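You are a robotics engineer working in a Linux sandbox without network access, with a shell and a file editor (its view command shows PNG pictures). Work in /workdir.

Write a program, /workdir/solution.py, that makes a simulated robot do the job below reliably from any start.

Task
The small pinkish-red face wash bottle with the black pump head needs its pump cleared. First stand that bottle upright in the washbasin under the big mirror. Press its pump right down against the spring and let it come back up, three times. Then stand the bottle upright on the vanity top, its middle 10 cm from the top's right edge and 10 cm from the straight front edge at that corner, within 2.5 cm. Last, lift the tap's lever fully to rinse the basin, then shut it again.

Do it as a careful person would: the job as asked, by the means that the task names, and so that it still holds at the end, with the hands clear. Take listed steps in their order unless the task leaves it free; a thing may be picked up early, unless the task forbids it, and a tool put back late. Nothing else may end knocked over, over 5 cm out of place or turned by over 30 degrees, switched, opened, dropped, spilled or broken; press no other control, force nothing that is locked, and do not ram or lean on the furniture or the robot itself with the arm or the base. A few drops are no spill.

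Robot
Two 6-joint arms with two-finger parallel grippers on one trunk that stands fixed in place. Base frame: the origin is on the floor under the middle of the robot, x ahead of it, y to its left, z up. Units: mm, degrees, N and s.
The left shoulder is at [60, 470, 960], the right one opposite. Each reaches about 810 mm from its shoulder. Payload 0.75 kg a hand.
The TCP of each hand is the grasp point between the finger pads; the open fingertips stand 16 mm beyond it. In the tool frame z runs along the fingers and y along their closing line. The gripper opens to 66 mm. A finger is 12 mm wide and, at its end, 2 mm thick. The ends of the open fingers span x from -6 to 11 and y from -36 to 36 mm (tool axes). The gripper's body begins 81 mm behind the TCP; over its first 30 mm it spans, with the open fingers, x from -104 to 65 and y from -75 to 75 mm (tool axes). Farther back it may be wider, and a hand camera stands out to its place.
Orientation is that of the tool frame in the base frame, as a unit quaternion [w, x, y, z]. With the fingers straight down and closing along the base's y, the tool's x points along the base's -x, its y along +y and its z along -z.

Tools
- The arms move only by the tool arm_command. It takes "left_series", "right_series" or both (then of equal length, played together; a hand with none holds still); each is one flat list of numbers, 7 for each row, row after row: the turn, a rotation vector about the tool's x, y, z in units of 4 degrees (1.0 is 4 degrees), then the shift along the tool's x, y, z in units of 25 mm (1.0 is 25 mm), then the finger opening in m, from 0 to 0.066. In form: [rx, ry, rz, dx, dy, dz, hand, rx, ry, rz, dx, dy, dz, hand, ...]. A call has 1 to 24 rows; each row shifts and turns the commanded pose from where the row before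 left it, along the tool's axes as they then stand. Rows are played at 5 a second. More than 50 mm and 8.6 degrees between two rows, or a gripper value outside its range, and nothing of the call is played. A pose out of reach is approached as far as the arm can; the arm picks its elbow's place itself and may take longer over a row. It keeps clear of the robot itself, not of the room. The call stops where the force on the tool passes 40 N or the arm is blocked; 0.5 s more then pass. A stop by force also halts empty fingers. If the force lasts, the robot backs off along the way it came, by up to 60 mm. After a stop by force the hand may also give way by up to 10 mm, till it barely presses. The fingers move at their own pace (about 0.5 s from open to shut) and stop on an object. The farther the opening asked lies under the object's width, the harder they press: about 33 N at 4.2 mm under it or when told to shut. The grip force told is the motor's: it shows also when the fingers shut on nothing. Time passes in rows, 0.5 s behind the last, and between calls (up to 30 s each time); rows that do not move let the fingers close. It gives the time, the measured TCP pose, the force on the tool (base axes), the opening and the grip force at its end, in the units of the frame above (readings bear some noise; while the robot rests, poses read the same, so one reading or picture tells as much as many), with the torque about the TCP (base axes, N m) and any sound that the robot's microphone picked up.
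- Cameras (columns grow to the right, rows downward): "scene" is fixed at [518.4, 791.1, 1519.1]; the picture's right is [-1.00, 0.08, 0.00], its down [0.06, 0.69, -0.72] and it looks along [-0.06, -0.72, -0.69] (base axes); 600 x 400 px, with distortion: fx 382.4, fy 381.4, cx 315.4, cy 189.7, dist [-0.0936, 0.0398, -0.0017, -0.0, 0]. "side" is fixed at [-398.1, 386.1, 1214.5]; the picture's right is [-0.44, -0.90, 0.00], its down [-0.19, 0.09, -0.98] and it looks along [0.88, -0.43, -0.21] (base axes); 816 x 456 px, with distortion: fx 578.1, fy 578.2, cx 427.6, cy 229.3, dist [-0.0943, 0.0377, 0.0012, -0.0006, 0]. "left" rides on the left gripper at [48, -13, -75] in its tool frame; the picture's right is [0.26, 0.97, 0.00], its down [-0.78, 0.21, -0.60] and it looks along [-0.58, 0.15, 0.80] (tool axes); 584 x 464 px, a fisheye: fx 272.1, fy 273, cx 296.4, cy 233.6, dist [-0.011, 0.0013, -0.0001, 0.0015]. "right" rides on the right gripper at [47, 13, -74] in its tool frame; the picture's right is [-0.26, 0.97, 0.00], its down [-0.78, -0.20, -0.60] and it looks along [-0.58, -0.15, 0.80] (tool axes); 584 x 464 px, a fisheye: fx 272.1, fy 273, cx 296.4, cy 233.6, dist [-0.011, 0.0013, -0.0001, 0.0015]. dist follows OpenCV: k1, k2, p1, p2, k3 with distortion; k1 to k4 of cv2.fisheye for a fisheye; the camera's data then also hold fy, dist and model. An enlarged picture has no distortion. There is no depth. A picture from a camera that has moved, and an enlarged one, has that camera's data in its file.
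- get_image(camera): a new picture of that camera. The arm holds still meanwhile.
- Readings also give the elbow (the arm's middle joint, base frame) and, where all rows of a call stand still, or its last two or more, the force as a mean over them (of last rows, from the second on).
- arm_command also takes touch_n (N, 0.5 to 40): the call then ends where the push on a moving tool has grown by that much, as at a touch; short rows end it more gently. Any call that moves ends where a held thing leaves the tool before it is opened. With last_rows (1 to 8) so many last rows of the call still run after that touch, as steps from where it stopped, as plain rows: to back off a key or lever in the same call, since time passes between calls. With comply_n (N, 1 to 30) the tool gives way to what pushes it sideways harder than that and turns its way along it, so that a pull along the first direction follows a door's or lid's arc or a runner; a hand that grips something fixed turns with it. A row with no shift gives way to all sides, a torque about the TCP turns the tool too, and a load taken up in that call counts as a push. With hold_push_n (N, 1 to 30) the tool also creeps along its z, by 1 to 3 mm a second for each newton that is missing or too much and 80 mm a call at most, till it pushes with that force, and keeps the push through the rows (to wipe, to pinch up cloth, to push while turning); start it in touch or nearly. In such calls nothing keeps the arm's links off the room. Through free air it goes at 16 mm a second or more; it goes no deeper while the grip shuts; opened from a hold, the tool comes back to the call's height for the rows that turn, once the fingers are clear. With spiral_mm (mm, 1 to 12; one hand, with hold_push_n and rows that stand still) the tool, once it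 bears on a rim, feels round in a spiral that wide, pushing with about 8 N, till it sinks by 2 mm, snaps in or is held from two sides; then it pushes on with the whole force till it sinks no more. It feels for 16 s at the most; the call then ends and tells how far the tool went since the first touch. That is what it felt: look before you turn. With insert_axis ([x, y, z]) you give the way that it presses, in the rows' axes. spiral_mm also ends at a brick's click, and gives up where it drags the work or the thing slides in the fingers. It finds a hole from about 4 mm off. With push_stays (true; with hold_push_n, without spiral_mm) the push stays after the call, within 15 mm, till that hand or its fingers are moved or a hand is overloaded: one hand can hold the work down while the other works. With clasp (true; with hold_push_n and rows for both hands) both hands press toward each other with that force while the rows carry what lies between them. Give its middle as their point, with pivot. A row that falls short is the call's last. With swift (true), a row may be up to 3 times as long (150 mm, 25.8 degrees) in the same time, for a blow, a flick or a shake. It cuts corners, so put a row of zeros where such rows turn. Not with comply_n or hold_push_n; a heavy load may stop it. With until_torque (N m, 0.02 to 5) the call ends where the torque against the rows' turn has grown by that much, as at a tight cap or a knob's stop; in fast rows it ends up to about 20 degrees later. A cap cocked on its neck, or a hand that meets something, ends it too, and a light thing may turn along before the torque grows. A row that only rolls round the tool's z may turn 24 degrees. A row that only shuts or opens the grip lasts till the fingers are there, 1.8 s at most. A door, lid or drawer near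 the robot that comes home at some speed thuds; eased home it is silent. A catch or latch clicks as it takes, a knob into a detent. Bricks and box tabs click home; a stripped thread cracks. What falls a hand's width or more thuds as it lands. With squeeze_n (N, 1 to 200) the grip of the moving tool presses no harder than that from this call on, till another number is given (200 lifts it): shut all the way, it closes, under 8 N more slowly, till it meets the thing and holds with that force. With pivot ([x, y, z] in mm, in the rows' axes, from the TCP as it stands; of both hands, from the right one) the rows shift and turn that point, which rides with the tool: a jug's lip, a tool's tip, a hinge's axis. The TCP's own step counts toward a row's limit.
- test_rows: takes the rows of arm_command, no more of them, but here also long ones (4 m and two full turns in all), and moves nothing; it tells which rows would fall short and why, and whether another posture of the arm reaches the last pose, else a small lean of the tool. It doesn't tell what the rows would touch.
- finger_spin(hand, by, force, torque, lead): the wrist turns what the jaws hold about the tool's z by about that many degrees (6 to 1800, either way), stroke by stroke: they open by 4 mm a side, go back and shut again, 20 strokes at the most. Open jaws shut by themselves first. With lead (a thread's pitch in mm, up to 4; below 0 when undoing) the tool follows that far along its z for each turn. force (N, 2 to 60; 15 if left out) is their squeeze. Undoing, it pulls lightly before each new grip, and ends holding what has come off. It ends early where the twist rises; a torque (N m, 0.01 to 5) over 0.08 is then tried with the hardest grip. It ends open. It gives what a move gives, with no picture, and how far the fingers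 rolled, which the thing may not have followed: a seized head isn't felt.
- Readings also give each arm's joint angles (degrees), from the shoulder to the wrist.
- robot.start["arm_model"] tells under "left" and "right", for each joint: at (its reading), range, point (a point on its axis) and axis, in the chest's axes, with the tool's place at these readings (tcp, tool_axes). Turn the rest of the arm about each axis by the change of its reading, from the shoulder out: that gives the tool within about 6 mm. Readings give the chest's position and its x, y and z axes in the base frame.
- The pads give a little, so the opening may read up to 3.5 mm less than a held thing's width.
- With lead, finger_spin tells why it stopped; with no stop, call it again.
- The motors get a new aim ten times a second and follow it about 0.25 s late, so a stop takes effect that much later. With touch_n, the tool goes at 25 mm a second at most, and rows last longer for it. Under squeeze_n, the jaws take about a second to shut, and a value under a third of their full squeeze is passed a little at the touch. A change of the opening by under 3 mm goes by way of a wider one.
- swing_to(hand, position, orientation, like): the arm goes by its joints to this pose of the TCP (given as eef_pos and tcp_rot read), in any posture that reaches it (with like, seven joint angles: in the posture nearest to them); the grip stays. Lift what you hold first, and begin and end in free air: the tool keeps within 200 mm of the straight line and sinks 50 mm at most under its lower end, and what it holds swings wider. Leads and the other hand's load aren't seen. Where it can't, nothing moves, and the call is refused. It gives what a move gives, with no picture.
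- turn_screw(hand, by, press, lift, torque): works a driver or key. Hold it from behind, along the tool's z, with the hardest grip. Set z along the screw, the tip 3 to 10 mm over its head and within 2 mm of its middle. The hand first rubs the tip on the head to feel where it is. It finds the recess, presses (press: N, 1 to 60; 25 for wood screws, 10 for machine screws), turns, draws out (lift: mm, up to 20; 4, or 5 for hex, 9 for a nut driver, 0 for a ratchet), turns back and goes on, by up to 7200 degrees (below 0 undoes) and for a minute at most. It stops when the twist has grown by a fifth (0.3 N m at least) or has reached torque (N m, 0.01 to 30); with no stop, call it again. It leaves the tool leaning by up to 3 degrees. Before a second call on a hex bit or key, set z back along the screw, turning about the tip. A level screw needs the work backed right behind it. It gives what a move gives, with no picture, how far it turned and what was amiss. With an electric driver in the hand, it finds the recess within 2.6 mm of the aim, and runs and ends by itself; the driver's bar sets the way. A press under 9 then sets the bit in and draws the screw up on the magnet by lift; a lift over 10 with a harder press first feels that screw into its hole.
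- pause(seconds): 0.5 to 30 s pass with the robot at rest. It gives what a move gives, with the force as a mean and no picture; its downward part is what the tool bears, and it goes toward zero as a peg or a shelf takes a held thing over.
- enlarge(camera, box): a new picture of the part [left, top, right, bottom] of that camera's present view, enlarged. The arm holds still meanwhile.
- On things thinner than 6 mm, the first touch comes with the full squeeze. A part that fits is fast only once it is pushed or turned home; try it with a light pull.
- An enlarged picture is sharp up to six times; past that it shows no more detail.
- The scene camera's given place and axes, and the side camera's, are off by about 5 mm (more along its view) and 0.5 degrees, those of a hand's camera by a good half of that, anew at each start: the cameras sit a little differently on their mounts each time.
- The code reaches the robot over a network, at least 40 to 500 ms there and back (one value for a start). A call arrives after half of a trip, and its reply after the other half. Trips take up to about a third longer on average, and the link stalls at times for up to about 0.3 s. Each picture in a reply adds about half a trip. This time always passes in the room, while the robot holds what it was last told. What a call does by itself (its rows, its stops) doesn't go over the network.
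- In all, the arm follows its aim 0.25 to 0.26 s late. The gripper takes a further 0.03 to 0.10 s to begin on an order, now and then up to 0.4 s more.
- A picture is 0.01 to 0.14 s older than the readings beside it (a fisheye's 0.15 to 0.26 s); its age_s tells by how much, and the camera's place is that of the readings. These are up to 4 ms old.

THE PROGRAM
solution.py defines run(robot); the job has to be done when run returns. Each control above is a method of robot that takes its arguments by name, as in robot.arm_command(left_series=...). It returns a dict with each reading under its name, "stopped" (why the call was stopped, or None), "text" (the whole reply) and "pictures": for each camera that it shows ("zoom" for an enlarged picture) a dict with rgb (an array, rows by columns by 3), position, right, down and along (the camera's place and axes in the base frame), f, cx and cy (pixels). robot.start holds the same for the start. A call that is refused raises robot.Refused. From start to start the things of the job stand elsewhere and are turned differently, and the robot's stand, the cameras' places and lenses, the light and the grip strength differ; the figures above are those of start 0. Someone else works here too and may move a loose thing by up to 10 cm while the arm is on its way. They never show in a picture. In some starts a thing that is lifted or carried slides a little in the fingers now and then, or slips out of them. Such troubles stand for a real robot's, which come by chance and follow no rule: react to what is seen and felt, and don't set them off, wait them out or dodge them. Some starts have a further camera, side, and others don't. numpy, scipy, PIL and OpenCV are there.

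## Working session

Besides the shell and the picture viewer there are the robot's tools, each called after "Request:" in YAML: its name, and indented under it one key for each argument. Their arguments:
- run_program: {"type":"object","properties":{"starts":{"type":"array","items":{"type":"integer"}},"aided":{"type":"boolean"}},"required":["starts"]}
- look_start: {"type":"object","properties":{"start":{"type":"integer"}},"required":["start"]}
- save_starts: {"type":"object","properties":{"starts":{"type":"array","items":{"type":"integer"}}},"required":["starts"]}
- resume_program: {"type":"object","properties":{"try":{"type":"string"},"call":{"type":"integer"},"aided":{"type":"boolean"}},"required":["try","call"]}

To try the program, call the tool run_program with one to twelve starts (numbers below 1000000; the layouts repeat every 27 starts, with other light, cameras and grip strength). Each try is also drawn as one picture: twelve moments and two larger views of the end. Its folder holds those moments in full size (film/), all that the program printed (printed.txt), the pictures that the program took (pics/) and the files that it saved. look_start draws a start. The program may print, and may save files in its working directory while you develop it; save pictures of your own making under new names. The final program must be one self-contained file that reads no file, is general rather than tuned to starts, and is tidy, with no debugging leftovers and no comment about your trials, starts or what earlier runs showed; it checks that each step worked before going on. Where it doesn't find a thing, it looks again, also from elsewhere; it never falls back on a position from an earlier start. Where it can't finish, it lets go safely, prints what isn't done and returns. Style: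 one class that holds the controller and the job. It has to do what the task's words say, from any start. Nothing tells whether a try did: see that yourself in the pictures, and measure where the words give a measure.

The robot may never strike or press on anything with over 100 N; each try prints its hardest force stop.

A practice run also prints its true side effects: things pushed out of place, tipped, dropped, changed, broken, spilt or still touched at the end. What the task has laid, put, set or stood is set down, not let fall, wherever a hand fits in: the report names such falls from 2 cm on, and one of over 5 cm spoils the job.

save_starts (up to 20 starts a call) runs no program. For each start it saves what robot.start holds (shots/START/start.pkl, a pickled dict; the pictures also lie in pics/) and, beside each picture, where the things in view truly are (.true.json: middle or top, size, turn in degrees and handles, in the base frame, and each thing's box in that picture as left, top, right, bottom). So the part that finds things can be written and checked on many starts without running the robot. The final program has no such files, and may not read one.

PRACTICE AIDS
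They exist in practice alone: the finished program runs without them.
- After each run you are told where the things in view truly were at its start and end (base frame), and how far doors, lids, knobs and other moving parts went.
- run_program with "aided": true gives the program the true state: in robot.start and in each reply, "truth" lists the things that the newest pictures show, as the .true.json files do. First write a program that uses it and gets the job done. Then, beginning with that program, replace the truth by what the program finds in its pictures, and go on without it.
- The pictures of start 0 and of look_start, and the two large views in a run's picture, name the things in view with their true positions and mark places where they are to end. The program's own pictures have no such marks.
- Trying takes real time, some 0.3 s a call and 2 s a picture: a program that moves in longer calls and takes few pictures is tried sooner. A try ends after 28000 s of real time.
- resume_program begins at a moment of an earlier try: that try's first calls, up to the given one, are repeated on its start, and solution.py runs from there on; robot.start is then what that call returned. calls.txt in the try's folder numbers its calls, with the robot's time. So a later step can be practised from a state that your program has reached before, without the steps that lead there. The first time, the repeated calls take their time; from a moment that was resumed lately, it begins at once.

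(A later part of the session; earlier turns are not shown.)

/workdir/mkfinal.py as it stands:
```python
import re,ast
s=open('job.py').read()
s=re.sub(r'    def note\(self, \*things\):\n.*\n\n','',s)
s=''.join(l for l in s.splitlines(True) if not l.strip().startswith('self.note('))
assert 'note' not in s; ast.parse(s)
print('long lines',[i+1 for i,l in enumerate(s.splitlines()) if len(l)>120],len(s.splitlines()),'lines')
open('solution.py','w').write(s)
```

View /workdir/runs/023_start210/film.png

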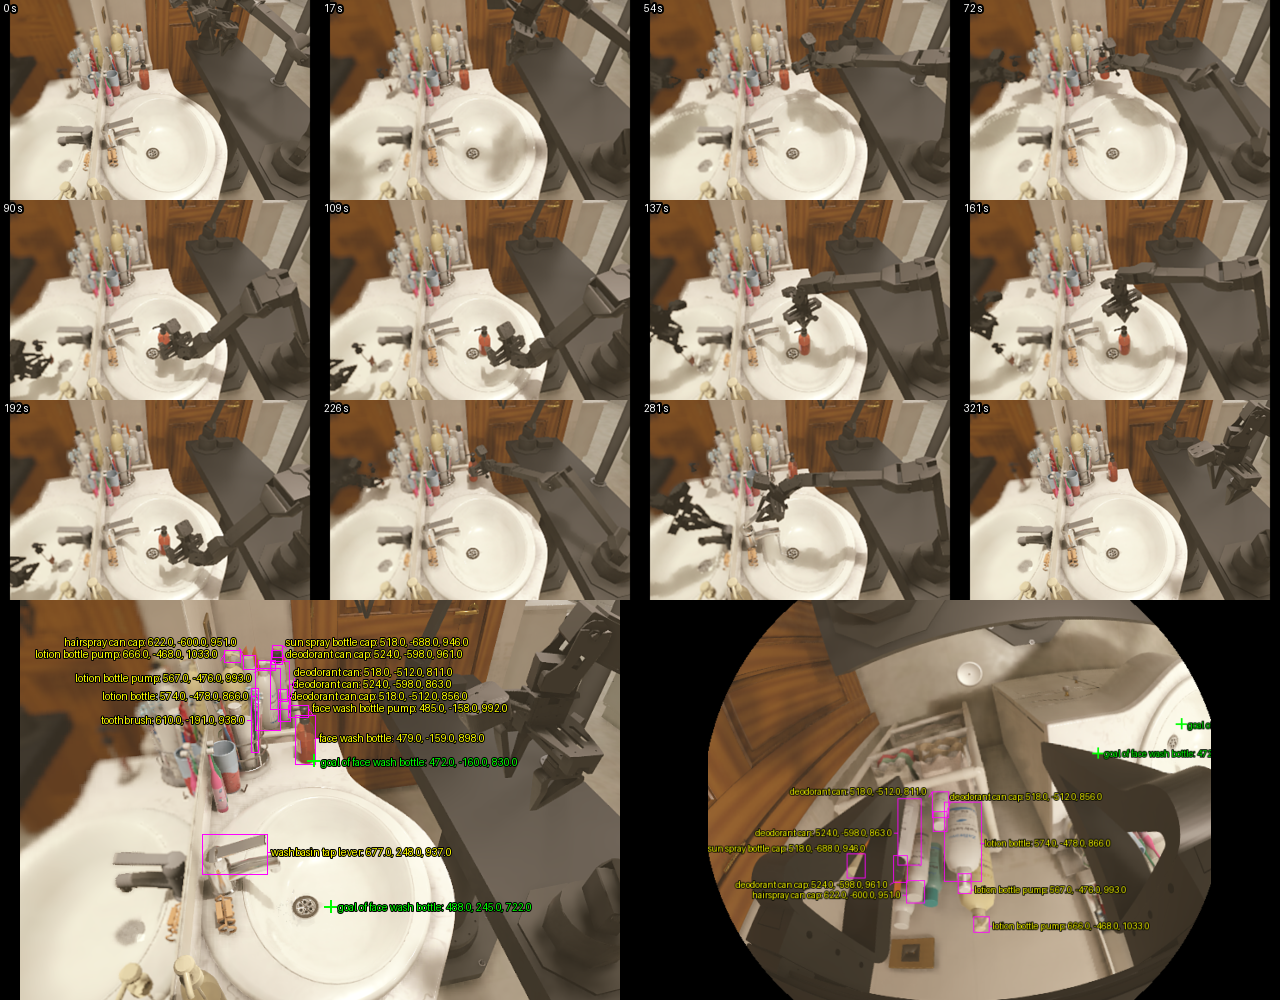

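```bash
cd /workdir && cp job.py exp/job_v5.py && python3 mkfinal.py && python3 -m pyflakes solution.py 2>/dev/null; grep -n "print\|open(" solution.py; md5sum solution.py
```

```text
long lines [] 1022 lines
1013:                print(f"Not done: {'; '.join(name for _, name in steps[i:])} ({trouble}).")
1018:            print(f"Not done: take the hand clear ({trouble}).")
7cd31feb6a861a7c0e8b3b2ff16b40ff  solution.py
```

Request:
run_program:
  starts: [212,213,214,215,216,217,218,219,220,221,222,223]

```text
start 212: the program ran to its end; ended at 340 s after 203 calls; force stops 0; side effects: none; picture: runs/024_start212/film.png
truly, at the start (base frame, mm): face wash bottle middle [582.0, -18.0, 898.0], turned -67.0 degrees; washbasin top [538.0, 295.0, 722.0], turned -90.0 degrees; face wash bottle pump middle [576.0, -21.0, 992.0], slid to -0.0 (shut 0.0, open 13.0); vanity right top top [550.0, -100.0, 830.0], turned -90.0 degrees; washbasin tap lever middle [727.0, 298.0, 937.0], turned to -0.0 degrees (shut 0.0, open 28.0); deodorant can cap middle [574.0, -548.0, 961.0], turned -80.0 degrees; lotion bottle pump middle [617.0, -426.0, 993.0], slid to -0.0 (shut 0.0, open 13.0); sun spray bottle cap middle [568.0, -638.0, 946.0], turned -90.0 degrees; deodorant can cap middle [568.0, -462.0, 856.0], turned -90.0 degrees; deodorant can middle [574.0, -548.0, 863.0], turned -80.0 degrees; hairspray can cap middle [672.0, -550.0, 951.0], turned -90.0 degrees; lotion bottle pump middle [716.0, -418.0, 1033.0], slid to -0.0 (shut 0.0, open 13.0); sun spray bottle middle [568.0, -638.0, 856.0], turned -90.0 degrees; deodorant can middle [568.0, -462.0, 811.0], turned -90.0 degrees; lotion bottle middle [624.0, -428.0, 866.0], turned -105.0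 degrees
truly, at the end (base frame, mm): face wash bottle middle [524.0, -112.0, 898.0], turned -64.0 degrees; washbasin top [538.0, 295.0, 722.0], turned -90.0 degrees; face wash bottle pump middle [518.0, -115.0, 992.0], slid to -0.0 (shut 0.0, open 13.0); vanity right top top [550.0, -100.0, 830.0], turned -90.0 degrees; washbasin tap lever middle [727.0, 298.0, 937.0], turned to -0.0 degrees (shut 0.0, open 28.0); deodorant can cap middle [574.0, -548.0, 961.0], turned -80.0 degrees; lotion bottle pump middle [617.0, -426.0, 993.0], slid to -0.0 (shut 0.0, open 13.0); sun spray bottle cap middle [568.0, -638.0, 946.0], turned -90.0 degrees; deodorant can cap middle [568.0, -462.0, 856.0], turned -90.0 degrees; deodorant can middle [574.0, -548.0, 863.0], turned -80.0 degrees; hairspray can cap middle [672.0, -550.0, 951.0], turned -90.0 degrees; lotion bottle pump middle [716.0, -418.0, 1033.0], slid to -0.0 (shut 0.0, open 13.0); sun spray bottle middle [568.0, -638.0, 856.0], turned -90.0 degrees; deodorant can middle [568.0, -462.0, 811.0], turned -90.0 degrees; lotion bottle middle [624.0, -428.0, 866.0], turned -105.0 degrees
truly, parts that move: face wash bottle pump slides from 0 (shut) to 13 (open) mm: -0 at the start, -0 to 13 on the way, -0 at the end; washbasin tap lever turns from 0 (shut) to 28 (open) degrees: -0 at the start, -0 to 28 on the way, -0 at the end; lotion bottle pump slides from 0 (shut) to 13 (open) mm: -0 at the start, -0 to -0 on the way, -0 at the end; hand lotion bottle pump slides from 0 (shut) to 13 (open) mm: -0 at the start, -0 to -0 on the way, -0 at the end; hair claw jaw turns from 0 (shut) to 50 (open) degrees: -0 at the start, -0 to -0 on the way, -0 at the end; micellar water bottle pump slides from 0 (shut) to 13 (open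) mm: -0 at the start, -0 to -0 on the way, -0 at the end; mouth rinse bottle flip lid turns from 0 (shut) to 150 (open) degrees: -0 at the start, -0 to -0 on the way, -0 at the end; hand soap bottle pump slides from 0 (shut) to 13 (open) mm: -0 at the start, -0 to -0 on the way, -0 at the end

start 213: the program ran to its end; ended at 264 s after 190 calls; force stops 0; side effects: none; picture: runs/024_start213/film.png
truly, at the start (base frame, mm): face wash bottle middle [531.0, 36.0, 898.0], turned 84.0 degrees; washbasin top [488.0, 345.0, 722.0], turned -90.0 degrees; face wash bottle pump middle [538.0, 35.0, 992.0], slid to -0.0 (shut 0.0, open 13.0); vanity right top top [500.0, -50.0, 830.0], turned -90.0 degrees; washbasin tap lever middle [677.0, 348.0, 937.0], turned to -0.0 degrees (shut 0.0, open 28.0); deodorant can cap middle [524.0, -498.0, 961.0], turned -80.0 degrees; sun spray bottle cap middle [518.0, -588.0, 946.0], turned -90.0 degrees; lotion bottle pump middle [567.0, -376.0, 993.0], slid to -0.0 (shut 0.0, open 13.0); deodorant can cap middle [518.0, -412.0, 856.0], turned -90.0 degrees; deodorant can middle [524.0, -498.0, 863.0], turned -80.0 degrees; hairspray can cap middle [622.0, -500.0, 951.0], turned -90.0 degrees; sun spray bottle middle [518.0, -588.0, 856.0], turned -90.0 degrees; lotion bottle pump middle [666.0, -368.0, 1033.0], slid to -0.0 (shut 0.0, open 13.0); dry shampoo can cap middle [678.0, -555.0, 991.0], turned -90.0 degrees; lotion bottle middle [574.0, -378.0, 866.0], turned -105.0 degrees; deodorant can middle [518.0, -412.0, 811.0], turned -90.0 degrees
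truly, at the end (base frame, mm): face wash bottle middle [477.0, -61.0, 898.0], turned 74.0 degrees; washbasin top [488.0, 345.0, 722.0], turned -90.0 degrees; face wash bottle pump middle [483.0, -63.0, 992.0], slid to -0.0 (shut 0.0, open 13.0); vanity right top top [500.0, -50.0, 830.0], turned -90.0 degrees; washbasin tap lever middle [677.0, 348.0, 937.0], turned to -0.0 degrees (shut 0.0, open 28.0); deodorant can cap middle [524.0, -498.0, 961.0], turned -80.0 degrees; sun spray bottle cap middle [518.0, -588.0, 946.0], turned -90.0 degrees; lotion bottle pump middle [567.0, -376.0, 993.0], slid to -0.0 (shut 0.0, open 13.0); deodorant can cap middle [518.0, -412.0, 856.0], turned -90.0 degrees; deodorant can middle [524.0, -498.0, 863.0], turned -80.0 degrees; hairspray can cap middle [622.0, -500.0, 951.0], turned -90.0 degrees; sun spray bottle middle [518.0, -588.0, 856.0], turned -90.0 degrees; lotion bottle pump middle [666.0, -368.0, 1033.0], slid to -0.0 (shut 0.0, open 13.0); dry shampoo can cap middle [678.0, -555.0, 991.0], turned -90.0 degrees; lotion bottle middle [574.0, -378.0, 866.0], turned -105.0 degrees; deodorant can middle [518.0, -412.0, 811.0], turned -90.0 degrees
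truly, parts that move: face wash bottle pump slides from 0 (shut) to 13 (open) mm: -0 at the start, -0 to 13 on the way, -0 at the end; washbasin tap lever turns from 0 (shut) to 28 (open) degrees: -0 at the start, -0 to 28 on the way, -0 at the end; lotion bottle pump slides from 0 (shut) to 13 (open) mm: -0 at the start, -0 to -0 on the way, -0 at the end; hair claw jaw turns from 0 (shut) to 50 (open) degrees: -0 at the start, -0 to -0 on the way, -0 at the end; hand lotion bottle pump slides from 0 (shut) to 13 (open) mm: -0 at the start, -0 to -0 on the way, -0 at the end; micellar water bottle pump slides from 0 (shut) to 13 (open) mm: -0 at the start, -0 to -0 on the way, -0 at the end; mouth rinse bottle flip lid turns from 0 (shut) to 150 (open) degrees: -0 at the start, -0 to -0 on the way, -0 at the end

start 214: the program ran to its end; ended at 290 s after 201 calls; force stops 0; side effects: none; picture: runs/024_start214/film.png
truly, at the start (base frame, mm): face wash bottle middle [535.0, 26.0, 898.0], turned 78.0 degrees; washbasin top [488.0, 345.0, 722.0], turned -90.0 degrees; face wash bottle pump middle [542.0, 25.0, 992.0], slid to -0.0 (shut 0.0, open 13.0); vanity right top top [500.0, -50.0, 830.0], turned -90.0 degrees; washbasin tap lever middle [677.0, 348.0, 937.0], turned to -0.0 degrees (shut 0.0, open 28.0); deodorant can cap middle [524.0, -498.0, 961.0], turned -80.0 degrees; sun spray bottle cap middle [518.0, -588.0, 946.0], turned -90.0 degrees; lotion bottle pump middle [567.0, -376.0, 993.0], slid to -0.0 (shut 0.0, open 13.0); deodorant can cap middle [518.0, -412.0, 856.0], turned -90.0 degrees; deodorant can middle [524.0, -498.0, 863.0], turned -80.0 degrees; hairspray can cap middle [622.0, -500.0, 951.0],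 turned -90.0 degrees; sun spray bottle middle [518.0, -588.0, 856.0], turned -90.0 degrees; lotion bottle pump middle [666.0, -368.0, 1033.0], slid to -0.0 (shut 0.0, open 13.0); dry shampoo can cap middle [678.0, -555.0, 991.0], turned -90.0 degrees; lotion bottle middle [574.0, -378.0, 866.0], turned -105.0 degrees; deodorant can middle [518.0, -412.0, 811.0], turned -90.0 degrees
truly, at the end (base frame, mm): face wash bottle middle [476.0, -62.0, 898.0], turned 70.0 degrees; washbasin top [488.0, 345.0, 722.0], turned -90.0 degrees; face wash bottle pump middle [482.0, -64.0, 992.0], slid to -0.0 (shut 0.0, open 13.0); vanity right top top [500.0, -50.0, 830.0], turned -90.0 degrees; washbasin tap lever middle [677.0, 348.0, 937.0], turned to -0.0 degrees (shut 0.0, open 28.0); deodorant can cap middle [524.0, -498.0, 961.0], turned -80.0 degrees; sun spray bottle cap middle [518.0, -588.0, 946.0], turned -90.0 degrees; lotion bottle pump middle [567.0, -376.0, 993.0], slid to -0.0 (shut 0.0, open 13.0); deodorant can cap middle [518.0, -412.0, 856.0], turned -90.0 degrees; deodorant can middle [524.0, -498.0, 863.0], turned -80.0 degrees; hairspray can cap middle [622.0, -500.0, 951.0], turned -90.0 degrees; sun spray bottle middle [518.0, -588.0, 856.0], turned -90.0 degrees; lotion bottle pump middle [666.0, -368.0, 1033.0], slid to -0.0 (shut 0.0, open 13.0); dry shampoo can cap middle [678.0, -555.0, 991.0], turned -90.0 degrees; lotion bottle middle [574.0, -378.0, 866.0], turned -105.0 degrees; deodorant can middle [518.0, -412.0, 811.0], turned -90.0 degrees
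truly, parts that move: face wash bottle pump slides from 0 (shut) to 13 (open) mm: -0 at the start, -0 to 13 on the way, -0 at the end; washbasin tap lever turns from 0 (shut) to 28 (open) degrees: -0 at the start, -0 to 28 on the way, -0 at the end; lotion bottle pump slides from 0 (shut) to 13 (open) mm: -0 at the start, -0 to -0 on the way, -0 at the end; hair claw jaw turns from 0 (shut) to 50 (open) degrees: -0 at the start, -0 to -0 on the way, -0 at the end; hand lotion bottle pump slides from 0 (shut) to 13 (open) mm: -0 at the start, -0 to -0 on the way, -0 at the end; micellar water bottle pump slides from 0 (shut) to 13 (open) mm: -0 at the start, -0 to -0 on the way, -0 at the end; mouth rinse bottle flip lid turns from 0 (shut) to 150 (open) degrees: -0 at the start, -0 to -0 on the way, -0 at the end

start 215: the program ran to its end; ended at 284 s after 197 calls; force stops 0; side effects: none; picture: runs/024_start215/film.png
truly, at the start (base frame, mm): face wash bottle middle [550.0, 20.0, 898.0], turned -90.0 degrees; washbasin top [488.0, 345.0, 722.0], turned -90.0 degrees; face wash bottle pump middle [543.0, 20.0, 992.0], slid to -0.0 (shut 0.0, open 13.0); vanity right top top [500.0, -50.0, 830.0], turned -90.0 degrees; washbasin tap lever middle [677.0, 348.0, 937.0], turned to -0.0 degrees (shut 0.0, open 28.0); deodorant can cap middle [524.0, -498.0, 961.0], turned -80.0 degrees; sun spray bottle cap middle [518.0, -588.0, 946.0], turned -90.0 degrees; lotion bottle pump middle [567.0, -376.0, 993.0], slid to -0.0 (shut 0.0, open 13.0); deodorant can cap middle [518.0, -412.0, 856.0], turned -90.0 degrees; deodorant can middle [524.0, -498.0, 863.0], turned -80.0 degrees; hairspray can cap middle [622.0, -500.0, 951.0],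 turned -90.0 degrees; sun spray bottle middle [518.0, -588.0, 856.0], turned -90.0 degrees; lotion bottle pump middle [666.0, -368.0, 1033.0], slid to -0.0 (shut 0.0, open 13.0); dry shampoo can cap middle [678.0, -555.0, 991.0], turned -90.0 degrees; lotion bottle middle [574.0, -378.0, 866.0], turned -105.0 degrees; deodorant can middle [518.0, -412.0, 811.0], turned -90.0 degrees
truly, at the end (base frame, mm): face wash bottle middle [476.0, -63.0, 898.0], turned -99.0 degrees; washbasin top [488.0, 345.0, 722.0], turned -90.0 degrees; face wash bottle pump middle [469.0, -62.0, 992.0], slid to -0.0 (shut 0.0, open 13.0); vanity right top top [500.0, -50.0, 830.0], turned -90.0 degrees; washbasin tap lever middle [677.0, 348.0, 937.0], turned to -0.0 degrees (shut 0.0, open 28.0); deodorant can cap middle [524.0, -498.0, 961.0], turned -80.0 degrees; sun spray bottle cap middle [518.0, -588.0, 946.0], turned -90.0 degrees; lotion bottle pump middle [567.0, -376.0, 993.0], slid to -0.0 (shut 0.0, open 13.0); deodorant can cap middle [518.0, -412.0, 856.0], turned -90.0 degrees; deodorant can middle [524.0, -498.0, 863.0], turned -80.0 degrees; hairspray can cap middle [622.0, -500.0, 951.0], turned -90.0 degrees; sun spray bottle middle [518.0, -588.0, 856.0], turned -90.0 degrees; lotion bottle pump middle [666.0, -368.0, 1033.0], slid to -0.0 (shut 0.0, open 13.0); dry shampoo can cap middle [678.0, -555.0, 991.0], turned -90.0 degrees; lotion bottle middle [574.0, -378.0, 866.0], turned -105.0 degrees; deodorant can middle [518.0, -412.0, 811.0], turned -90.0 degrees
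truly, parts that move: face wash bottle pump slides from 0 (shut) to 13 (open) mm: -0 at the start, -0 to 13 on the way, -0 at the end; washbasin tap lever turns from 0 (shut) to 28 (open) degrees: -0 at the start, -0 to 28 on the way, -0 at the end; lotion bottle pump slides from 0 (shut) to 13 (open) mm: -0 at the start, -0 to -0 on the way, -0 at the end; hair claw jaw turns from 0 (shut) to 50 (open) degrees: -0 at the start, -0 to -0 on the way, -0 at the end; hand lotion bottle pump slides from 0 (shut) to 13 (open) mm: -0 at the start, -0 to -0 on the way, -0 at the end; micellar water bottle pump slides from 0 (shut) to 13 (open) mm: -0 at the start, -0 to -0 on the way, -0 at the end; mouth rinse bottle flip lid turns from 0 (shut) to 150 (open) degrees: -0 at the start, -0 to -0 on the way, -0 at the end

start 216: the program ran to its end; ended at 289 s after 200 calls; force stops 0; side effects: none; picture: runs/024_start216/film.png
truly, at the start (base frame, mm): face wash bottle middle [530.0, 38.0, 898.0], turned 95.0 degrees; washbasin top [488.0, 345.0, 722.0], turned -90.0 degrees; face wash bottle pump middle [537.0, 39.0, 992.0], slid to -0.0 (shut 0.0, open 13.0); vanity right top top [500.0, -50.0, 830.0], turned -90.0 degrees; washbasin tap lever middle [677.0, 348.0, 937.0], turned to -0.0 degrees (shut 0.0, open 28.0); deodorant can cap middle [524.0, -498.0, 961.0], turned -80.0 degrees; sun spray bottle cap middle [518.0, -588.0, 946.0], turned -90.0 degrees; lotion bottle pump middle [567.0, -376.0, 993.0], slid to -0.0 (shut 0.0, open 13.0); deodorant can cap middle [518.0, -412.0, 856.0], turned -90.0 degrees; deodorant can middle [524.0, -498.0, 863.0], turned -80.0 degrees; hairspray can cap middle [622.0, -500.0, 951.0],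 turned -90.0 degrees; sun spray bottle middle [518.0, -588.0, 856.0], turned -90.0 degrees; lotion bottle pump middle [666.0, -368.0, 1033.0], slid to -0.0 (shut 0.0, open 13.0); dry shampoo can cap middle [678.0, -555.0, 991.0], turned -90.0 degrees; lotion bottle middle [574.0, -378.0, 866.0], turned -105.0 degrees; deodorant can middle [518.0, -412.0, 811.0], turned -90.0 degrees
truly, at the end (base frame, mm): face wash bottle middle [479.0, -64.0, 898.0], turned 86.0 degrees; washbasin top [488.0, 345.0, 722.0], turned -90.0 degrees; face wash bottle pump middle [486.0, -65.0, 992.0], slid to -0.0 (shut 0.0, open 13.0); vanity right top top [500.0, -50.0, 830.0], turned -90.0 degrees; washbasin tap lever middle [677.0, 348.0, 937.0], turned to 0.0 degrees (shut 0.0, open 28.0); deodorant can cap middle [524.0, -498.0, 961.0], turned -80.0 degrees; sun spray bottle cap middle [518.0, -588.0, 946.0], turned -90.0 degrees; lotion bottle pump middle [567.0, -376.0, 993.0], slid to -0.0 (shut 0.0, open 13.0); deodorant can cap middle [518.0, -412.0, 856.0], turned -90.0 degrees; deodorant can middle [524.0, -498.0, 863.0], turned -80.0 degrees; hairspray can cap middle [622.0, -500.0, 951.0], turned -90.0 degrees; sun spray bottle middle [518.0, -588.0, 856.0], turned -90.0 degrees; lotion bottle pump middle [666.0, -368.0, 1033.0], slid to -0.0 (shut 0.0, open 13.0); dry shampoo can cap middle [678.0, -555.0, 991.0], turned -90.0 degrees; lotion bottle middle [574.0, -378.0, 866.0], turned -105.0 degrees; deodorant can middle [518.0, -412.0, 811.0], turned -90.0 degrees
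truly, parts that move: face wash bottle pump slides from 0 (shut) to 13 (open) mm: -0 at the start, -0 to 13 on the way, -0 at the end; washbasin tap lever turns from 0 (shut) to 28 (open) degrees: -0 at the start, -0 to 28 on the way, 0 at the end; lotion bottle pump slides from 0 (shut) to 13 (open) mm: -0 at the start, -0 to -0 on the way, -0 at the end; hair claw jaw turns from 0 (shut) to 50 (open) degrees: -0 at the start, -0 to -0 on the way, -0 at the end; hand lotion bottle pump slides from 0 (shut) to 13 (open) mm: -0 at the start, -0 to -0 on the way, -0 at the end; micellar water bottle pump slides from 0 (shut) to 13 (open) mm: -0 at the start, -0 to -0 on the way, -0 at the end; mouth rinse bottle flip lid turns from 0 (shut) to 150 (open) degrees: -0 at the start, -0 to -0 on the way, -0 at the end; hand soap bottle pump slides from 0 (shut) to 13 (open) mm: -0 at the start, -0 to -0 on the way, -0 at the end

start 217: the program ran to its end; ended at 266 s after 195 calls; force stops 0; side effects: none; picture: runs/024_start217/film.png
truly, at the start (base frame, mm): face wash bottle middle [533.0, -34.0, 898.0], turned 3.0 degrees; washbasin top [488.0, 295.0, 722.0], turned -90.0 degrees; face wash bottle pump middle [533.0, -41.0, 992.0], slid to -0.0 (shut 0.0, open 13.0); vanity right top top [500.0, -100.0, 830.0], turned -90.0 degrees; washbasin tap lever middle [677.0, 298.0, 937.0], turned to -0.0 degrees (shut 0.0, open 28.0); deodorant can cap middle [524.0, -548.0, 961.0], turned -80.0 degrees; lotion bottle pump middle [567.0, -426.0, 993.0], slid to -0.0 (shut 0.0, open 13.0); sun spray bottle cap middle [518.0, -638.0, 946.0], turned -90.0 degrees; deodorant can cap middle [518.0, -462.0, 856.0], turned -90.0 degrees; deodorant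 can middle [524.0, -548.0, 863.0], turned -80.0 degrees; hairspray can cap middle [622.0, -550.0, 951.0], turned -90.0 degrees; lotion bottle pump middle [666.0, -418.0, 1033.0], slid to -0.0 (shut 0.0, open 13.0); lotion bottle middle [574.0, -428.0, 866.0], turned -105.0 degrees; sun spray bottle middle [518.0, -638.0, 856.0], turned -90.0 degrees; deodorant can middle [518.0, -462.0, 811.0], turned -90.0 degrees; dry shampoo can cap middle [678.0, -605.0, 991.0], turned -90.0 degrees
truly, at the end (base frame, mm): face wash bottle middle [475.0, -112.0, 898.0], turned -3.0 degrees; washbasin top [488.0, 295.0, 722.0], turned -90.0 degrees; face wash bottle pump middle [475.0, -119.0, 992.0], slid to -0.0 (shut 0.0, open 13.0); vanity right top top [500.0, -100.0, 830.0], turned -90.0 degrees; washbasin tap lever middle [677.0, 298.0, 937.0], turned to -0.0 degrees (shut 0.0, open 28.0); deodorant can cap middle [524.0, -548.0, 961.0], turned -80.0 degrees; lotion bottle pump middle [567.0, -426.0, 993.0], slid to -0.0 (shut 0.0, open 13.0); sun spray bottle cap middle [518.0, -638.0, 946.0], turned -90.0 degrees; deodorant can cap middle [518.0, -462.0, 856.0], turned -90.0 degrees; deodorant can middle [524.0, -548.0, 863.0], turned -80.0 degrees; hairspray can cap middle [622.0, -550.0, 951.0], turned -90.0 degrees; lotion bottle pump middle [666.0, -418.0, 1033.0], slid to -0.0 (shut 0.0, open 13.0); lotion bottle middle [574.0, -428.0, 866.0], turned -105.0 degrees; sun spray bottle middle [518.0, -638.0, 856.0], turned -90.0 degrees; deodorant can middle [518.0, -462.0, 811.0], turned -90.0 degrees; dry shampoo can cap middle [678.0, -605.0, 991.0], turned -90.0 degrees
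truly, parts that move: face wash bottle pump slides from 0 (shut) to 13 (open) mm: -0 at the start, -0 to 13 on the way, -0 at the end; washbasin tap lever turns from 0 (shut) to 28 (open) degrees: -0 at the start, -0 to 28 on the way, -0 at the end; lotion bottle pump slides from 0 (shut) to 13 (open) mm: -0 at the start, -0 to -0 on the way, -0 at the end; hair claw jaw turns from 0 (shut) to 50 (open) degrees: -0 at the start, -0 to -0 on the way, -0 at the end; hand lotion bottle pump slides from 0 (shut) to 13 (open) mm: -0 at the start, -0 to -0 on the way, -0 at the end; micellar water bottle pump slides from 0 (shut) to 13 (open) mm: -0 at the start, -0 to -0 on the way, -0 at the end; mouth rinse bottle flip lid turns from 0 (shut) to 150 (open) degrees: -0 at the start, -0 to -0 on the way, -0 at the end

start 218: the program ran to its end; ended at 298 s after 196 calls; force stops 0; side effects: none; picture: runs/024_start218/film.png
truly, at the start (base frame, mm): face wash bottle middle [530.0, 14.0, 898.0], turned -40.0 degrees; washbasin top [488.0, 345.0, 722.0], turned -90.0 degrees; face wash bottle pump middle [526.0, 9.0, 992.0], slid to -0.0 (shut 0.0, open 13.0); vanity right top top [500.0, -50.0, 830.0], turned -90.0 degrees; washbasin tap lever middle [677.0, 348.0, 937.0], turned to -0.0 degrees (shut 0.0, open 28.0); deodorant can cap middle [524.0, -498.0, 961.0], turned -80.0 degrees; sun spray bottle cap middle [518.0, -588.0, 946.0], turned -90.0 degrees; lotion bottle pump middle [567.0, -376.0, 993.0], slid to -0.0 (shut 0.0, open 13.0); deodorant can cap middle [518.0, -412.0, 856.0], turned -90.0 degrees; deodorant can middle [524.0, -498.0, 863.0], turned -80.0 degrees; hairspray can cap middle [622.0, -500.0, 951.0],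 turned -90.0 degrees; sun spray bottle middle [518.0, -588.0, 856.0], turned -90.0 degrees; lotion bottle pump middle [666.0, -368.0, 1033.0], slid to -0.0 (shut 0.0, open 13.0); lotion bottle middle [574.0, -378.0, 866.0], turned -105.0 degrees; dry shampoo can cap middle [678.0, -555.0, 991.0], turned -90.0 degrees; deodorant can middle [518.0, -412.0, 811.0], turned -90.0 degrees
truly, at the end (base frame, mm): face wash bottle middle [476.0, -60.0, 898.0], turned -48.0 degrees; washbasin top [488.0, 345.0, 722.0], turned -90.0 degrees; face wash bottle pump middle [471.0, -64.0, 992.0], slid to -0.0 (shut 0.0, open 13.0); vanity right top top [500.0, -50.0, 830.0], turned -90.0 degrees; washbasin tap lever middle [677.0, 348.0, 937.0], turned to -0.0 degrees (shut 0.0, open 28.0); deodorant can cap middle [524.0, -498.0, 961.0], turned -80.0 degrees; sun spray bottle cap middle [518.0, -588.0, 946.0], turned -90.0 degrees; lotion bottle pump middle [567.0, -376.0, 993.0], slid to -0.0 (shut 0.0, open 13.0); deodorant can cap middle [518.0, -412.0, 856.0], turned -90.0 degrees; deodorant can middle [524.0, -498.0, 863.0], turned -80.0 degrees; hairspray can cap middle [622.0, -500.0, 951.0], turned -90.0 degrees; sun spray bottle middle [518.0, -588.0, 856.0], turned -90.0 degrees; lotion bottle pump middle [666.0, -368.0, 1033.0], slid to -0.0 (shut 0.0, open 13.0); lotion bottle middle [574.0, -378.0, 866.0], turned -105.0 degrees; dry shampoo can cap middle [678.0, -555.0, 991.0], turned -90.0 degrees; deodorant can middle [518.0, -412.0, 811.0], turned -90.0 degrees
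truly, parts that move: face wash bottle pump slides from 0 (shut) to 13 (open) mm: -0 at the start, -0 to 13 on the way, -0 at the end; washbasin tap lever turns from 0 (shut) to 28 (open) degrees: -0 at the start, -0 to 28 on the way, -0 at the end; lotion bottle pump slides from 0 (shut) to 13 (open) mm: -0 at the start, -0 to -0 on the way, -0 at the end; hair claw jaw turns from 0 (shut) to 50 (open) degrees: -0 at the start, -0 to -0 on the way, -0 at the end; hand lotion bottle pump slides from 0 (shut) to 13 (open) mm: -0 at the start, -0 to -0 on the way, -0 at the end; micellar water bottle pump slides from 0 (shut) to 13 (open) mm: -0 at the start, -0 to -0 on the way, -0 at the end; mouth rinse bottle flip lid turns from 0 (shut) to 150 (open) degrees: -0 at the start, -0 to -0 on the way, -0 at the end; hand soap bottle pump slides from 0 (shut) to 13 (open) mm: -0 at the start, -0 to -0 on the way, -0 at the end

start 219: the program ran to its end; ended at 316 s after 228 calls; force stops 0; side effects: none; picture: runs/024_start219/film.png
truly, at the start (base frame, mm): face wash bottle middle [538.0, -90.0, 898.0], turned 175.0 degrees; washbasin top [488.0, 245.0, 722.0], turned -90.0 degrees; face wash bottle pump middle [539.0, -83.0, 992.0], slid to -0.0 (shut 0.0, open 13.0); vanity right top top [500.0, -150.0, 830.0], turned -90.0 degrees; washbasin tap lever middle [677.0, 248.0, 937.0], turned to -0.0 degrees (shut 0.0, open 28.0); lotion bottle pump middle [567.0, -476.0, 993.0], slid to -0.0 (shut 0.0, open 13.0); deodorant can cap middle [524.0, -598.0, 961.0], turned -80.0 degrees; deodorant can cap middle [518.0, -512.0, 856.0], turned -90.0 degrees; sun spray bottle cap middle [518.0, -688.0, 946.0], turned -90.0 degrees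; lotion bottle pump middle [666.0, -468.0, 1033.0], slid to -0.0 (shut 0.0, open 13.0); deodorant can middle [524.0, -598.0, 863.0], turned -80.0 degrees; hairspray can cap middle [622.0, -600.0, 951.0], turned -90.0 degrees; lotion bottle middle [574.0, -478.0, 866.0], turned -105.0 degrees; deodorant can middle [518.0, -512.0, 811.0], turned -90.0 degrees; sun spray bottle middle [518.0, -688.0, 856.0], turned -90.0 degrees
truly, at the end (base frame, mm): face wash bottle middle [478.0, -159.0, 898.0], turned -171.0 degrees; washbasin top [488.0, 245.0, 722.0], turned -90.0 degrees; face wash bottle pump middle [477.0, -152.0, 992.0], slid to -0.0 (shut 0.0, open 13.0); vanity right top top [500.0, -150.0, 830.0], turned -90.0 degrees; washbasin tap lever middle [677.0, 248.0, 937.0], turned to -0.0 degrees (shut 0.0, open 28.0); lotion bottle pump middle [567.0, -476.0, 993.0], slid to -0.0 (shut 0.0, open 13.0); deodorant can cap middle [524.0, -598.0, 961.0], turned -80.0 degrees; sun spray bottle cap middle [518.0, -688.0, 946.0], turned -90.0 degrees; deodorant can cap middle [518.0, -512.0, 856.0], turned -90.0 degrees; lotion bottle pump middle [666.0, -468.0, 1033.0], slid to -0.0 (shut 0.0, open 13.0); deodorant can middle [524.0, -598.0, 863.0], turned -80.0 degrees; hairspray can cap middle [622.0, -600.0, 951.0], turned -90.0 degrees; lotion bottle middle [574.0, -478.0, 866.0], turned -105.0 degrees; deodorant can middle [518.0, -512.0, 811.0], turned -90.0 degrees; hand lotion bottle pump middle [695.0, 502.0, 1029.0], slid to -0.0 (shut 0.0, open 13.0); sun spray bottle middle [518.0, -688.0, 856.0], turned -90.0 degrees
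truly, parts that move: face wash bottle pump slides from 0 (shut) to 13 (open) mm: -0 at the start, -0 to 13 on the way, -0 at the end; washbasin tap lever turns from 0 (shut) to 28 (open) degrees: -0 at the start, -0 to 28 on the way, -0 at the end; lotion bottle pump slides from 0 (shut) to 13 (open) mm: -0 at the start, -0 to -0 on the way, -0 at the end; hand lotion bottle pump slides from 0 (shut) to 13 (open) mm: -0 at the start, -0 to -0 on the way, -0 at the end; hair claw jaw turns from 0 (shut) to 50 (open) degrees: -0 at the start, -0 to -0 on the way, -0 at the end; micellar water bottle pump slides from 0 (shut) to 13 (open) mm: -0 at the start, -0 to -0 on the way, -0 at the end; hand soap bottle pump slides from 0 (shut) to 13 (open) mm: -0 at the start, -0 to -0 on the way, -0 at the end; mouth rinse bottle flip lid turns from 0 (shut) to 150 (open) degrees: -0 at the start, -0 to -0 on the way, -0 at the end

start 220: the program ran to its end; ended at 283 s after 203 calls; force stops 0; side effects: none; picture: runs/024_start220/film.png
truly, at the start (base frame, mm): face wash bottle middle [531.0, 1.0, 898.0], turned -150.0 degrees; washbasin top [488.0, 345.0, 722.0], turned -90.0 degrees; face wash bottle pump middle [528.0, 7.0, 992.0], slid to -0.0 (shut 0.0, open 13.0); vanity right top top [500.0, -50.0, 830.0], turned -90.0 degrees; washbasin tap lever middle [677.0, 348.0, 937.0], turned to -0.0 degrees (shut 0.0, open 28.0); deodorant can cap middle [524.0, -498.0, 961.0], turned -80.0 degrees; sun spray bottle cap middle [518.0, -588.0, 946.0], turned -90.0 degrees; lotion bottle pump middle [567.0, -376.0, 993.0], slid to -0.0 (shut 0.0, open 13.0); deodorant can cap middle [518.0, -412.0, 856.0], turned -90.0 degrees; deodorant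 can middle [524.0, -498.0, 863.0], turned -80.0 degrees; hairspray can cap middle [622.0, -500.0, 951.0], turned -90.0 degrees; sun spray bottle middle [518.0, -588.0, 856.0], turned -90.0 degrees; lotion bottle pump middle [666.0, -368.0, 1033.0], slid to -0.0 (shut 0.0, open 13.0); dry shampoo can cap middle [678.0, -555.0, 991.0], turned -90.0 degrees; lotion bottle middle [574.0, -378.0, 866.0], turned -105.0 degrees; deodorant can middle [518.0, -412.0, 811.0], turned -90.0 degrees
truly, at the end (base frame, mm): face wash bottle middle [477.0, -64.0, 898.0], turned -155.0 degrees; washbasin top [488.0, 345.0, 722.0], turned -90.0 degrees; face wash bottle pump middle [474.0, -58.0, 992.0], slid to -0.0 (shut 0.0, open 13.0); vanity right top top [500.0, -50.0, 830.0], turned -90.0 degrees; washbasin tap lever middle [677.0, 348.0, 937.0], turned to 0.1 degrees (shut 0.0, open 28.0); deodorant can cap middle [524.0, -498.0, 961.0], turned -80.0 degrees; sun spray bottle cap middle [518.0, -588.0, 946.0], turned -90.0 degrees; lotion bottle pump middle [567.0, -376.0, 993.0], slid to -0.0 (shut 0.0, open 13.0); deodorant can cap middle [518.0, -412.0, 856.0], turned -90.0 degrees; deodorant can middle [524.0, -498.0, 863.0], turned -80.0 degrees; hairspray can cap middle [622.0, -500.0, 951.0], turned -90.0 degrees; sun spray bottle middle [518.0, -588.0, 856.0], turned -90.0 degrees; lotion bottle pump middle [666.0, -368.0, 1033.0], slid to -0.0 (shut 0.0, open 13.0); dry shampoo can cap middle [678.0, -555.0, 991.0], turned -90.0 degrees; lotion bottle middle [574.0, -378.0, 866.0], turned -105.0 degrees; deodorant can middle [518.0, -412.0, 811.0], turned -90.0 degrees
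truly, parts that move: face wash bottle pump slides from 0 (shut) to 13 (open) mm: -0 at the start, -0 to 13 on the way, -0 at the end; washbasin tap lever turns from 0 (shut) to 28 (open) degrees: -0 at the start, -0 to 28 on the way, 0.1 at the end; lotion bottle pump slides from 0 (shut) to 13 (open) mm: -0 at the start, -0 to -0 on the way, -0 at the end; hair claw jaw turns from 0 (shut) to 50 (open) degrees: -0 at the start, -0 to -0 on the way, -0 at the end; hand lotion bottle pump slides from 0 (shut) to 13 (open) mm: -0 at the start, -0 to -0 on the way, -0 at the end; micellar water bottle pump slides from 0 (shut) to 13 (open) mm: -0 at the start, -0 to -0 on the way, -0 at the end; mouth rinse bottle flip lid turns from 0 (shut) to 150 (open) degrees: -0 at the start, -0 to -0 on the way, -0 at the end; hand soap bottle pump slides from 0 (shut) to 13 (open) mm: -0 at the start, -0 to -0 on the way, -0 at the end

start 221: the program ran to its end; ended at 376 s after 271 calls; force stops 0; side effects: none; picture: runs/024_start221/film.png
truly, at the start (base frame, mm): face wash bottle middle [581.0, -37.0, 898.0], turned -125.0 degrees; washbasin top [538.0, 295.0, 722.0], turned -90.0 degrees; face wash bottle pump middle [575.0, -33.0, 992.0], slid to -0.0 (shut 0.0, open 13.0); vanity right top top [550.0, -100.0, 830.0], turned -90.0 degrees; washbasin tap lever middle [727.0, 298.0, 937.0], turned to -0.0 degrees (shut 0.0, open 28.0); deodorant can cap middle [574.0, -548.0, 961.0], turned -80.0 degrees; lotion bottle pump middle [617.0, -426.0, 993.0], slid to -0.0 (shut 0.0, open 13.0); sun spray bottle cap middle [568.0, -638.0, 946.0], turned -90.0 degrees; deodorant can cap middle [568.0, -462.0, 856.0], turned -90.0 degrees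; deodorant can middle [574.0, -548.0, 863.0], turned -80.0 degrees; hairspray can cap middle [672.0, -550.0, 951.0], turned -90.0 degrees; lotion bottle pump middle [716.0, -418.0, 1033.0], slid to -0.0 (shut 0.0, open 13.0); sun spray bottle middle [568.0, -638.0, 856.0], turned -90.0 degrees; deodorant can middle [568.0, -462.0, 811.0], turned -90.0 degrees; lotion bottle middle [624.0, -428.0, 866.0], turned -105.0 degrees
truly, at the end (base frame, mm): face wash bottle middle [529.0, -112.0, 898.0], turned -88.0 degrees; washbasin top [538.0, 295.0, 722.0], turned -90.0 degrees; face wash bottle pump middle [523.0, -112.0, 992.0], slid to -0.0 (shut 0.0, open 13.0); vanity right top top [550.0, -100.0, 830.0], turned -90.0 degrees; washbasin tap lever middle [727.0, 298.0, 937.0], turned to -0.0 degrees (shut 0.0, open 28.0); deodorant can cap middle [574.0, -548.0, 961.0], turned -80.0 degrees; lotion bottle pump middle [617.0, -426.0, 993.0], slid to -0.0 (shut 0.0, open 13.0); sun spray bottle cap middle [568.0, -638.0, 946.0], turned -90.0 degrees; deodorant can cap middle [568.0, -462.0, 856.0], turned -90.0 degrees; deodorant can middle [574.0, -548.0, 863.0], turned -80.0 degrees; hairspray can cap middle [672.0, -550.0, 951.0], turned -90.0 degrees; lotion bottle pump middle [716.0, -418.0, 1033.0], slid to -0.0 (shut 0.0, open 13.0); sun spray bottle middle [568.0, -638.0, 856.0], turned -90.0 degrees; deodorant can middle [568.0, -462.0, 811.0], turned -90.0 degrees; lotion bottle middle [624.0, -428.0, 866.0], turned -105.0 degrees
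truly, parts that move: face wash bottle pump slides from 0 (shut) to 13 (open) mm: -0 at the start, -0 to 13 on the way, -0 at the end; washbasin tap lever turns from 0 (shut) to 28 (open) degrees: -0 at the start, -0 to 28 on the way, -0 at the end; lotion bottle pump slides from 0 (shut) to 13 (open) mm: -0 at the start, -0 to -0 on the way, -0 at the end; hand lotion bottle pump slides from 0 (shut) to 13 (open) mm: -0 at the start, -0 to -0 on the way, -0 at the end; hair claw jaw turns from 0 (shut) to 50 (open) degrees: -0 at the start, -0 to -0 on the way, -0 at the end; micellar water bottle pump slides from 0 (shut) to 13 (open) mm: -0 at the start, -0 to -0 on the way, -0 at the end; mouth rinse bottle flip lid turns from 0 (shut) to 150 (open) degrees: -0 at the start, -0 to -0 on the way, -0 at the end; hand soap bottle pump slides from 0 (shut) to 13 (open) mm: -0 at the start, -0 to -0 on the way, -0 at the end

start 222: the program ran to its end; ended at 268 s after 194 calls; force stops 0; side effects: none; picture: runs/024_start222/film.png
truly, at the start (base frame, mm): face wash bottle middle [530.0, 31.0, 898.0], turned -166.0 degrees; washbasin top [488.0, 345.0, 722.0], turned -90.0 degrees; face wash bottle pump middle [528.0, 38.0, 992.0], slid to -0.0 (shut 0.0, open 13.0); vanity right top top [500.0, -50.0, 830.0], turned -90.0 degrees; washbasin tap lever middle [677.0, 348.0, 937.0], turned to -0.0 degrees (shut 0.0, open 28.0); deodorant can cap middle [524.0, -498.0, 961.0], turned -80.0 degrees; sun spray bottle cap middle [518.0, -588.0, 946.0], turned -90.0 degrees; lotion bottle pump middle [567.0, -376.0, 993.0], slid to -0.0 (shut 0.0, open 13.0); deodorant can cap middle [518.0, -412.0, 856.0], turned -90.0 degrees; deodorant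 can middle [524.0, -498.0, 863.0], turned -80.0 degrees; hairspray can cap middle [622.0, -500.0, 951.0], turned -90.0 degrees; lotion bottle pump middle [666.0, -368.0, 1033.0], slid to -0.0 (shut 0.0, open 13.0); sun spray bottle middle [518.0, -588.0, 856.0], turned -90.0 degrees; lotion bottle middle [574.0, -378.0, 866.0], turned -105.0 degrees; dry shampoo can cap middle [678.0, -555.0, 991.0], turned -90.0 degrees; deodorant can middle [518.0, -412.0, 811.0], turned -90.0 degrees
truly, at the end (base frame, mm): face wash bottle middle [477.0, -64.0, 898.0], turned -175.0 degrees; washbasin top [488.0, 345.0, 722.0], turned -90.0 degrees; face wash bottle pump middle [476.0, -57.0, 992.0], slid to -0.0 (shut 0.0, open 13.0); vanity right top top [500.0, -50.0, 830.0], turned -90.0 degrees; washbasin tap lever middle [677.0, 348.0, 937.0], turned to -0.0 degrees (shut 0.0, open 28.0); deodorant can cap middle [524.0, -498.0, 961.0], turned -80.0 degrees; sun spray bottle cap middle [518.0, -588.0, 946.0], turned -90.0 degrees; lotion bottle pump middle [567.0, -376.0, 993.0], slid to -0.0 (shut 0.0, open 13.0); deodorant can cap middle [518.0, -412.0, 856.0], turned -90.0 degrees; deodorant can middle [524.0, -498.0, 863.0], turned -80.0 degrees; hairspray can cap middle [622.0, -500.0, 951.0], turned -90.0 degrees; sun spray bottle middle [518.0, -588.0, 856.0], turned -90.0 degrees; lotion bottle pump middle [666.0, -368.0, 1033.0], slid to -0.0 (shut 0.0, open 13.0); lotion bottle middle [574.0, -378.0, 866.0], turned -105.0 degrees; dry shampoo can cap middle [678.0, -555.0, 991.0], turned -90.0 degrees; deodorant can middle [518.0, -412.0, 811.0], turned -90.0 degrees
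truly, parts that move: face wash bottle pump slides from 0 (shut) to 13 (open) mm: -0 at the start, -0 to 13 on the way, -0 at the end; washbasin tap lever turns from 0 (shut) to 28 (open) degrees: -0 at the start, -0 to 28 on the way, -0 at the end; lotion bottle pump slides from 0 (shut) to 13 (open) mm: -0 at the start, -0 to -0 on the way, -0 at the end; hair claw jaw turns from 0 (shut) to 50 (open) degrees: -0 at the start, -0 to -0 on the way, -0 at the end; hand lotion bottle pump slides from 0 (shut) to 13 (open) mm: -0 at the start, -0 to -0 on the way, -0 at the end; micellar water bottle pump slides from 0 (shut) to 13 (open) mm: -0 at the start, -0 to -0 on the way, -0 at the end; mouth rinse bottle flip lid turns from 0 (shut) to 150 (open) degrees: -0 at the start, -0 to -0 on the way, -0 at the end; hand soap bottle pump slides from 0 (shut) to 13 (open) mm: -0 at the start, -0 to -0 on the way, -0 at the end

start 223: the program ran to its end; ended at 258 s after 195 calls; force stops 0; side effects: none; picture: runs/024_start223/film.png
truly, at the start (base frame, mm): face wash bottle middle [531.0, 15.0, 898.0], turned 19.0 degrees; washbasin top [488.0, 345.0, 722.0], turned -90.0 degrees; face wash bottle pump middle [533.0, 9.0, 992.0], slid to -0.0 (shut 0.0, open 13.0); vanity right top top [500.0, -50.0, 830.0], turned -90.0 degrees; washbasin tap lever middle [677.0, 348.0, 937.0], turned to -0.0 degrees (shut 0.0, open 28.0); deodorant can cap middle [524.0, -498.0, 961.0], turned -80.0 degrees; sun spray bottle cap middle [518.0, -588.0, 946.0], turned -90.0 degrees; lotion bottle pump middle [567.0, -376.0, 993.0], slid to -0.0 (shut 0.0, open 13.0); deodorant can cap middle [518.0, -412.0, 856.0], turned -90.0 degrees; deodorant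 can middle [524.0, -498.0, 863.0], turned -80.0 degrees; hairspray can cap middle [622.0, -500.0, 951.0], turned -90.0 degrees; lotion bottle pump middle [666.0, -368.0, 1033.0], slid to -0.0 (shut 0.0, open 13.0); sun spray bottle middle [518.0, -588.0, 856.0], turned -90.0 degrees; lotion bottle middle [574.0, -378.0, 866.0], turned -105.0 degrees; dry shampoo can cap middle [678.0, -555.0, 991.0], turned -90.0 degrees; deodorant can middle [518.0, -412.0, 811.0], turned -90.0 degrees
truly, at the end (base frame, mm): face wash bottle middle [476.0, -59.0, 898.0], turned 11.0 degrees; washbasin top [488.0, 345.0, 722.0], turned -90.0 degrees; face wash bottle pump middle [477.0, -66.0, 992.0], slid to -0.0 (shut 0.0, open 13.0); vanity right top top [500.0, -50.0, 830.0], turned -90.0 degrees; washbasin tap lever middle [677.0, 348.0, 937.0], turned to -0.0 degrees (shut 0.0, open 28.0); deodorant can cap middle [524.0, -498.0, 961.0], turned -80.0 degrees; sun spray bottle cap middle [518.0, -588.0, 946.0], turned -90.0 degrees; lotion bottle pump middle [567.0, -376.0, 993.0], slid to -0.0 (shut 0.0, open 13.0); deodorant can cap middle [518.0, -412.0, 856.0], turned -90.0 degrees; deodorant can middle [524.0, -498.0, 863.0], turned -80.0 degrees; hairspray can cap middle [622.0, -500.0, 951.0], turned -90.0 degrees; lotion bottle pump middle [666.0, -368.0, 1033.0], slid to -0.0 (shut 0.0, open 13.0); sun spray bottle middle [518.0, -588.0, 856.0], turned -90.0 degrees; lotion bottle middle [574.0, -378.0, 866.0], turned -105.0 degrees; dry shampoo can cap middle [678.0, -555.0, 991.0], turned -90.0 degrees; deodorant can middle [518.0, -412.0, 811.0], turned -90.0 degrees
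truly, parts that move: face wash bottle pump slides from 0 (shut) to 13 (open) mm: -0 at the start, -0 to 13 on the way, -0 at the end; washbasin tap lever turns from 0 (shut) to 28 (open) degrees: -0 at the start, -0 to 28 on the way, -0 at the end; lotion bottle pump slides from 0 (shut) to 13 (open) mm: -0 at the start, -0 to -0 on the way, -0 at the end; hair claw jaw turns from 0 (shut) to 50 (open) degrees: -0 at the start, -0 to -0 on the way, -0 at the end; hand lotion bottle pump slides from 0 (shut) to 13 (open) mm: -0 at the start, -0 to -0 on the way, -0 at the end; micellar water bottle pump slides from 0 (shut) to 13 (open) mm: -0 at the start, -0 to -0 on the way, -0 at the end; mouth rinse bottle flip lid turns from 0 (shut) to 150 (open) degrees: -0 at the start, -0 to -0 on the way, -0 at the end; hand soap bottle pump slides from 0 (shut) to 13 (open) mm: -0 at the start, -0 to -0 on the way, -0 at the end
```

```bash
cd /workdir && ls runs/024_start221 runs/024_start221/pics | head -60; cat runs/024_start*/printed.txt; head -5 runs/024_start221/calls.txt | cut -c1-400; wc -l runs/024_start*/calls.txt
```

```text
runs/024_start221:
calls.txt
film
film.png
pics
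printed.txt
solution.py

runs/024_start221/pics:
000_left.json
000_left.png
000_right.json
000_right.png
000_scene.json
000_scene.png
000_side.json
000_side.png
002_left.json
002_left.png
004_left.json
004_left.png
007_left.json
007_left.png
009_left.json
009_left.png
011_left.json
011_left.png
014_left.json
014_left.png
016_left.json
016_left.png
019_left.json
019_left.png
021_left.json
021_left.png
024_left.json
024_left.png
026_left.json
026_left.png
028_left.json
028_left.png
032_left.json
032_left.png
036_left.json
036_left.png
039_left.json
039_left.png
044_left.json
044_left.png
063_left.json
063_left.png
066_left.json
066_left.png
070_left.json
070_left.png
075_left.json
075_left.png
094_left.json
094_left.png
098_left.json
1 1.4 s arm_command
2 1.5 s get_image
3 3.6 s arm_command
4 3.7 s get_image
5 6.3 s arm_command
  203 runs/024_start212/calls.txt
  190 runs/024_start213/calls.txt
  201 runs/024_start214/calls.txt
  197 runs/024_start215/calls.txt
  200 runs/024_start216/calls.txt
  195 runs/024_start217/calls.txt
  196 runs/024_start218/calls.txt
  228 runs/024_start219/calls.txt
  203 runs/024_start220/calls.txt
  271 runs/024_start221/calls.txt
  194 runs/024_start222/calls.txt
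  195 runs/024_start223/calls.txt
 2473 total
```

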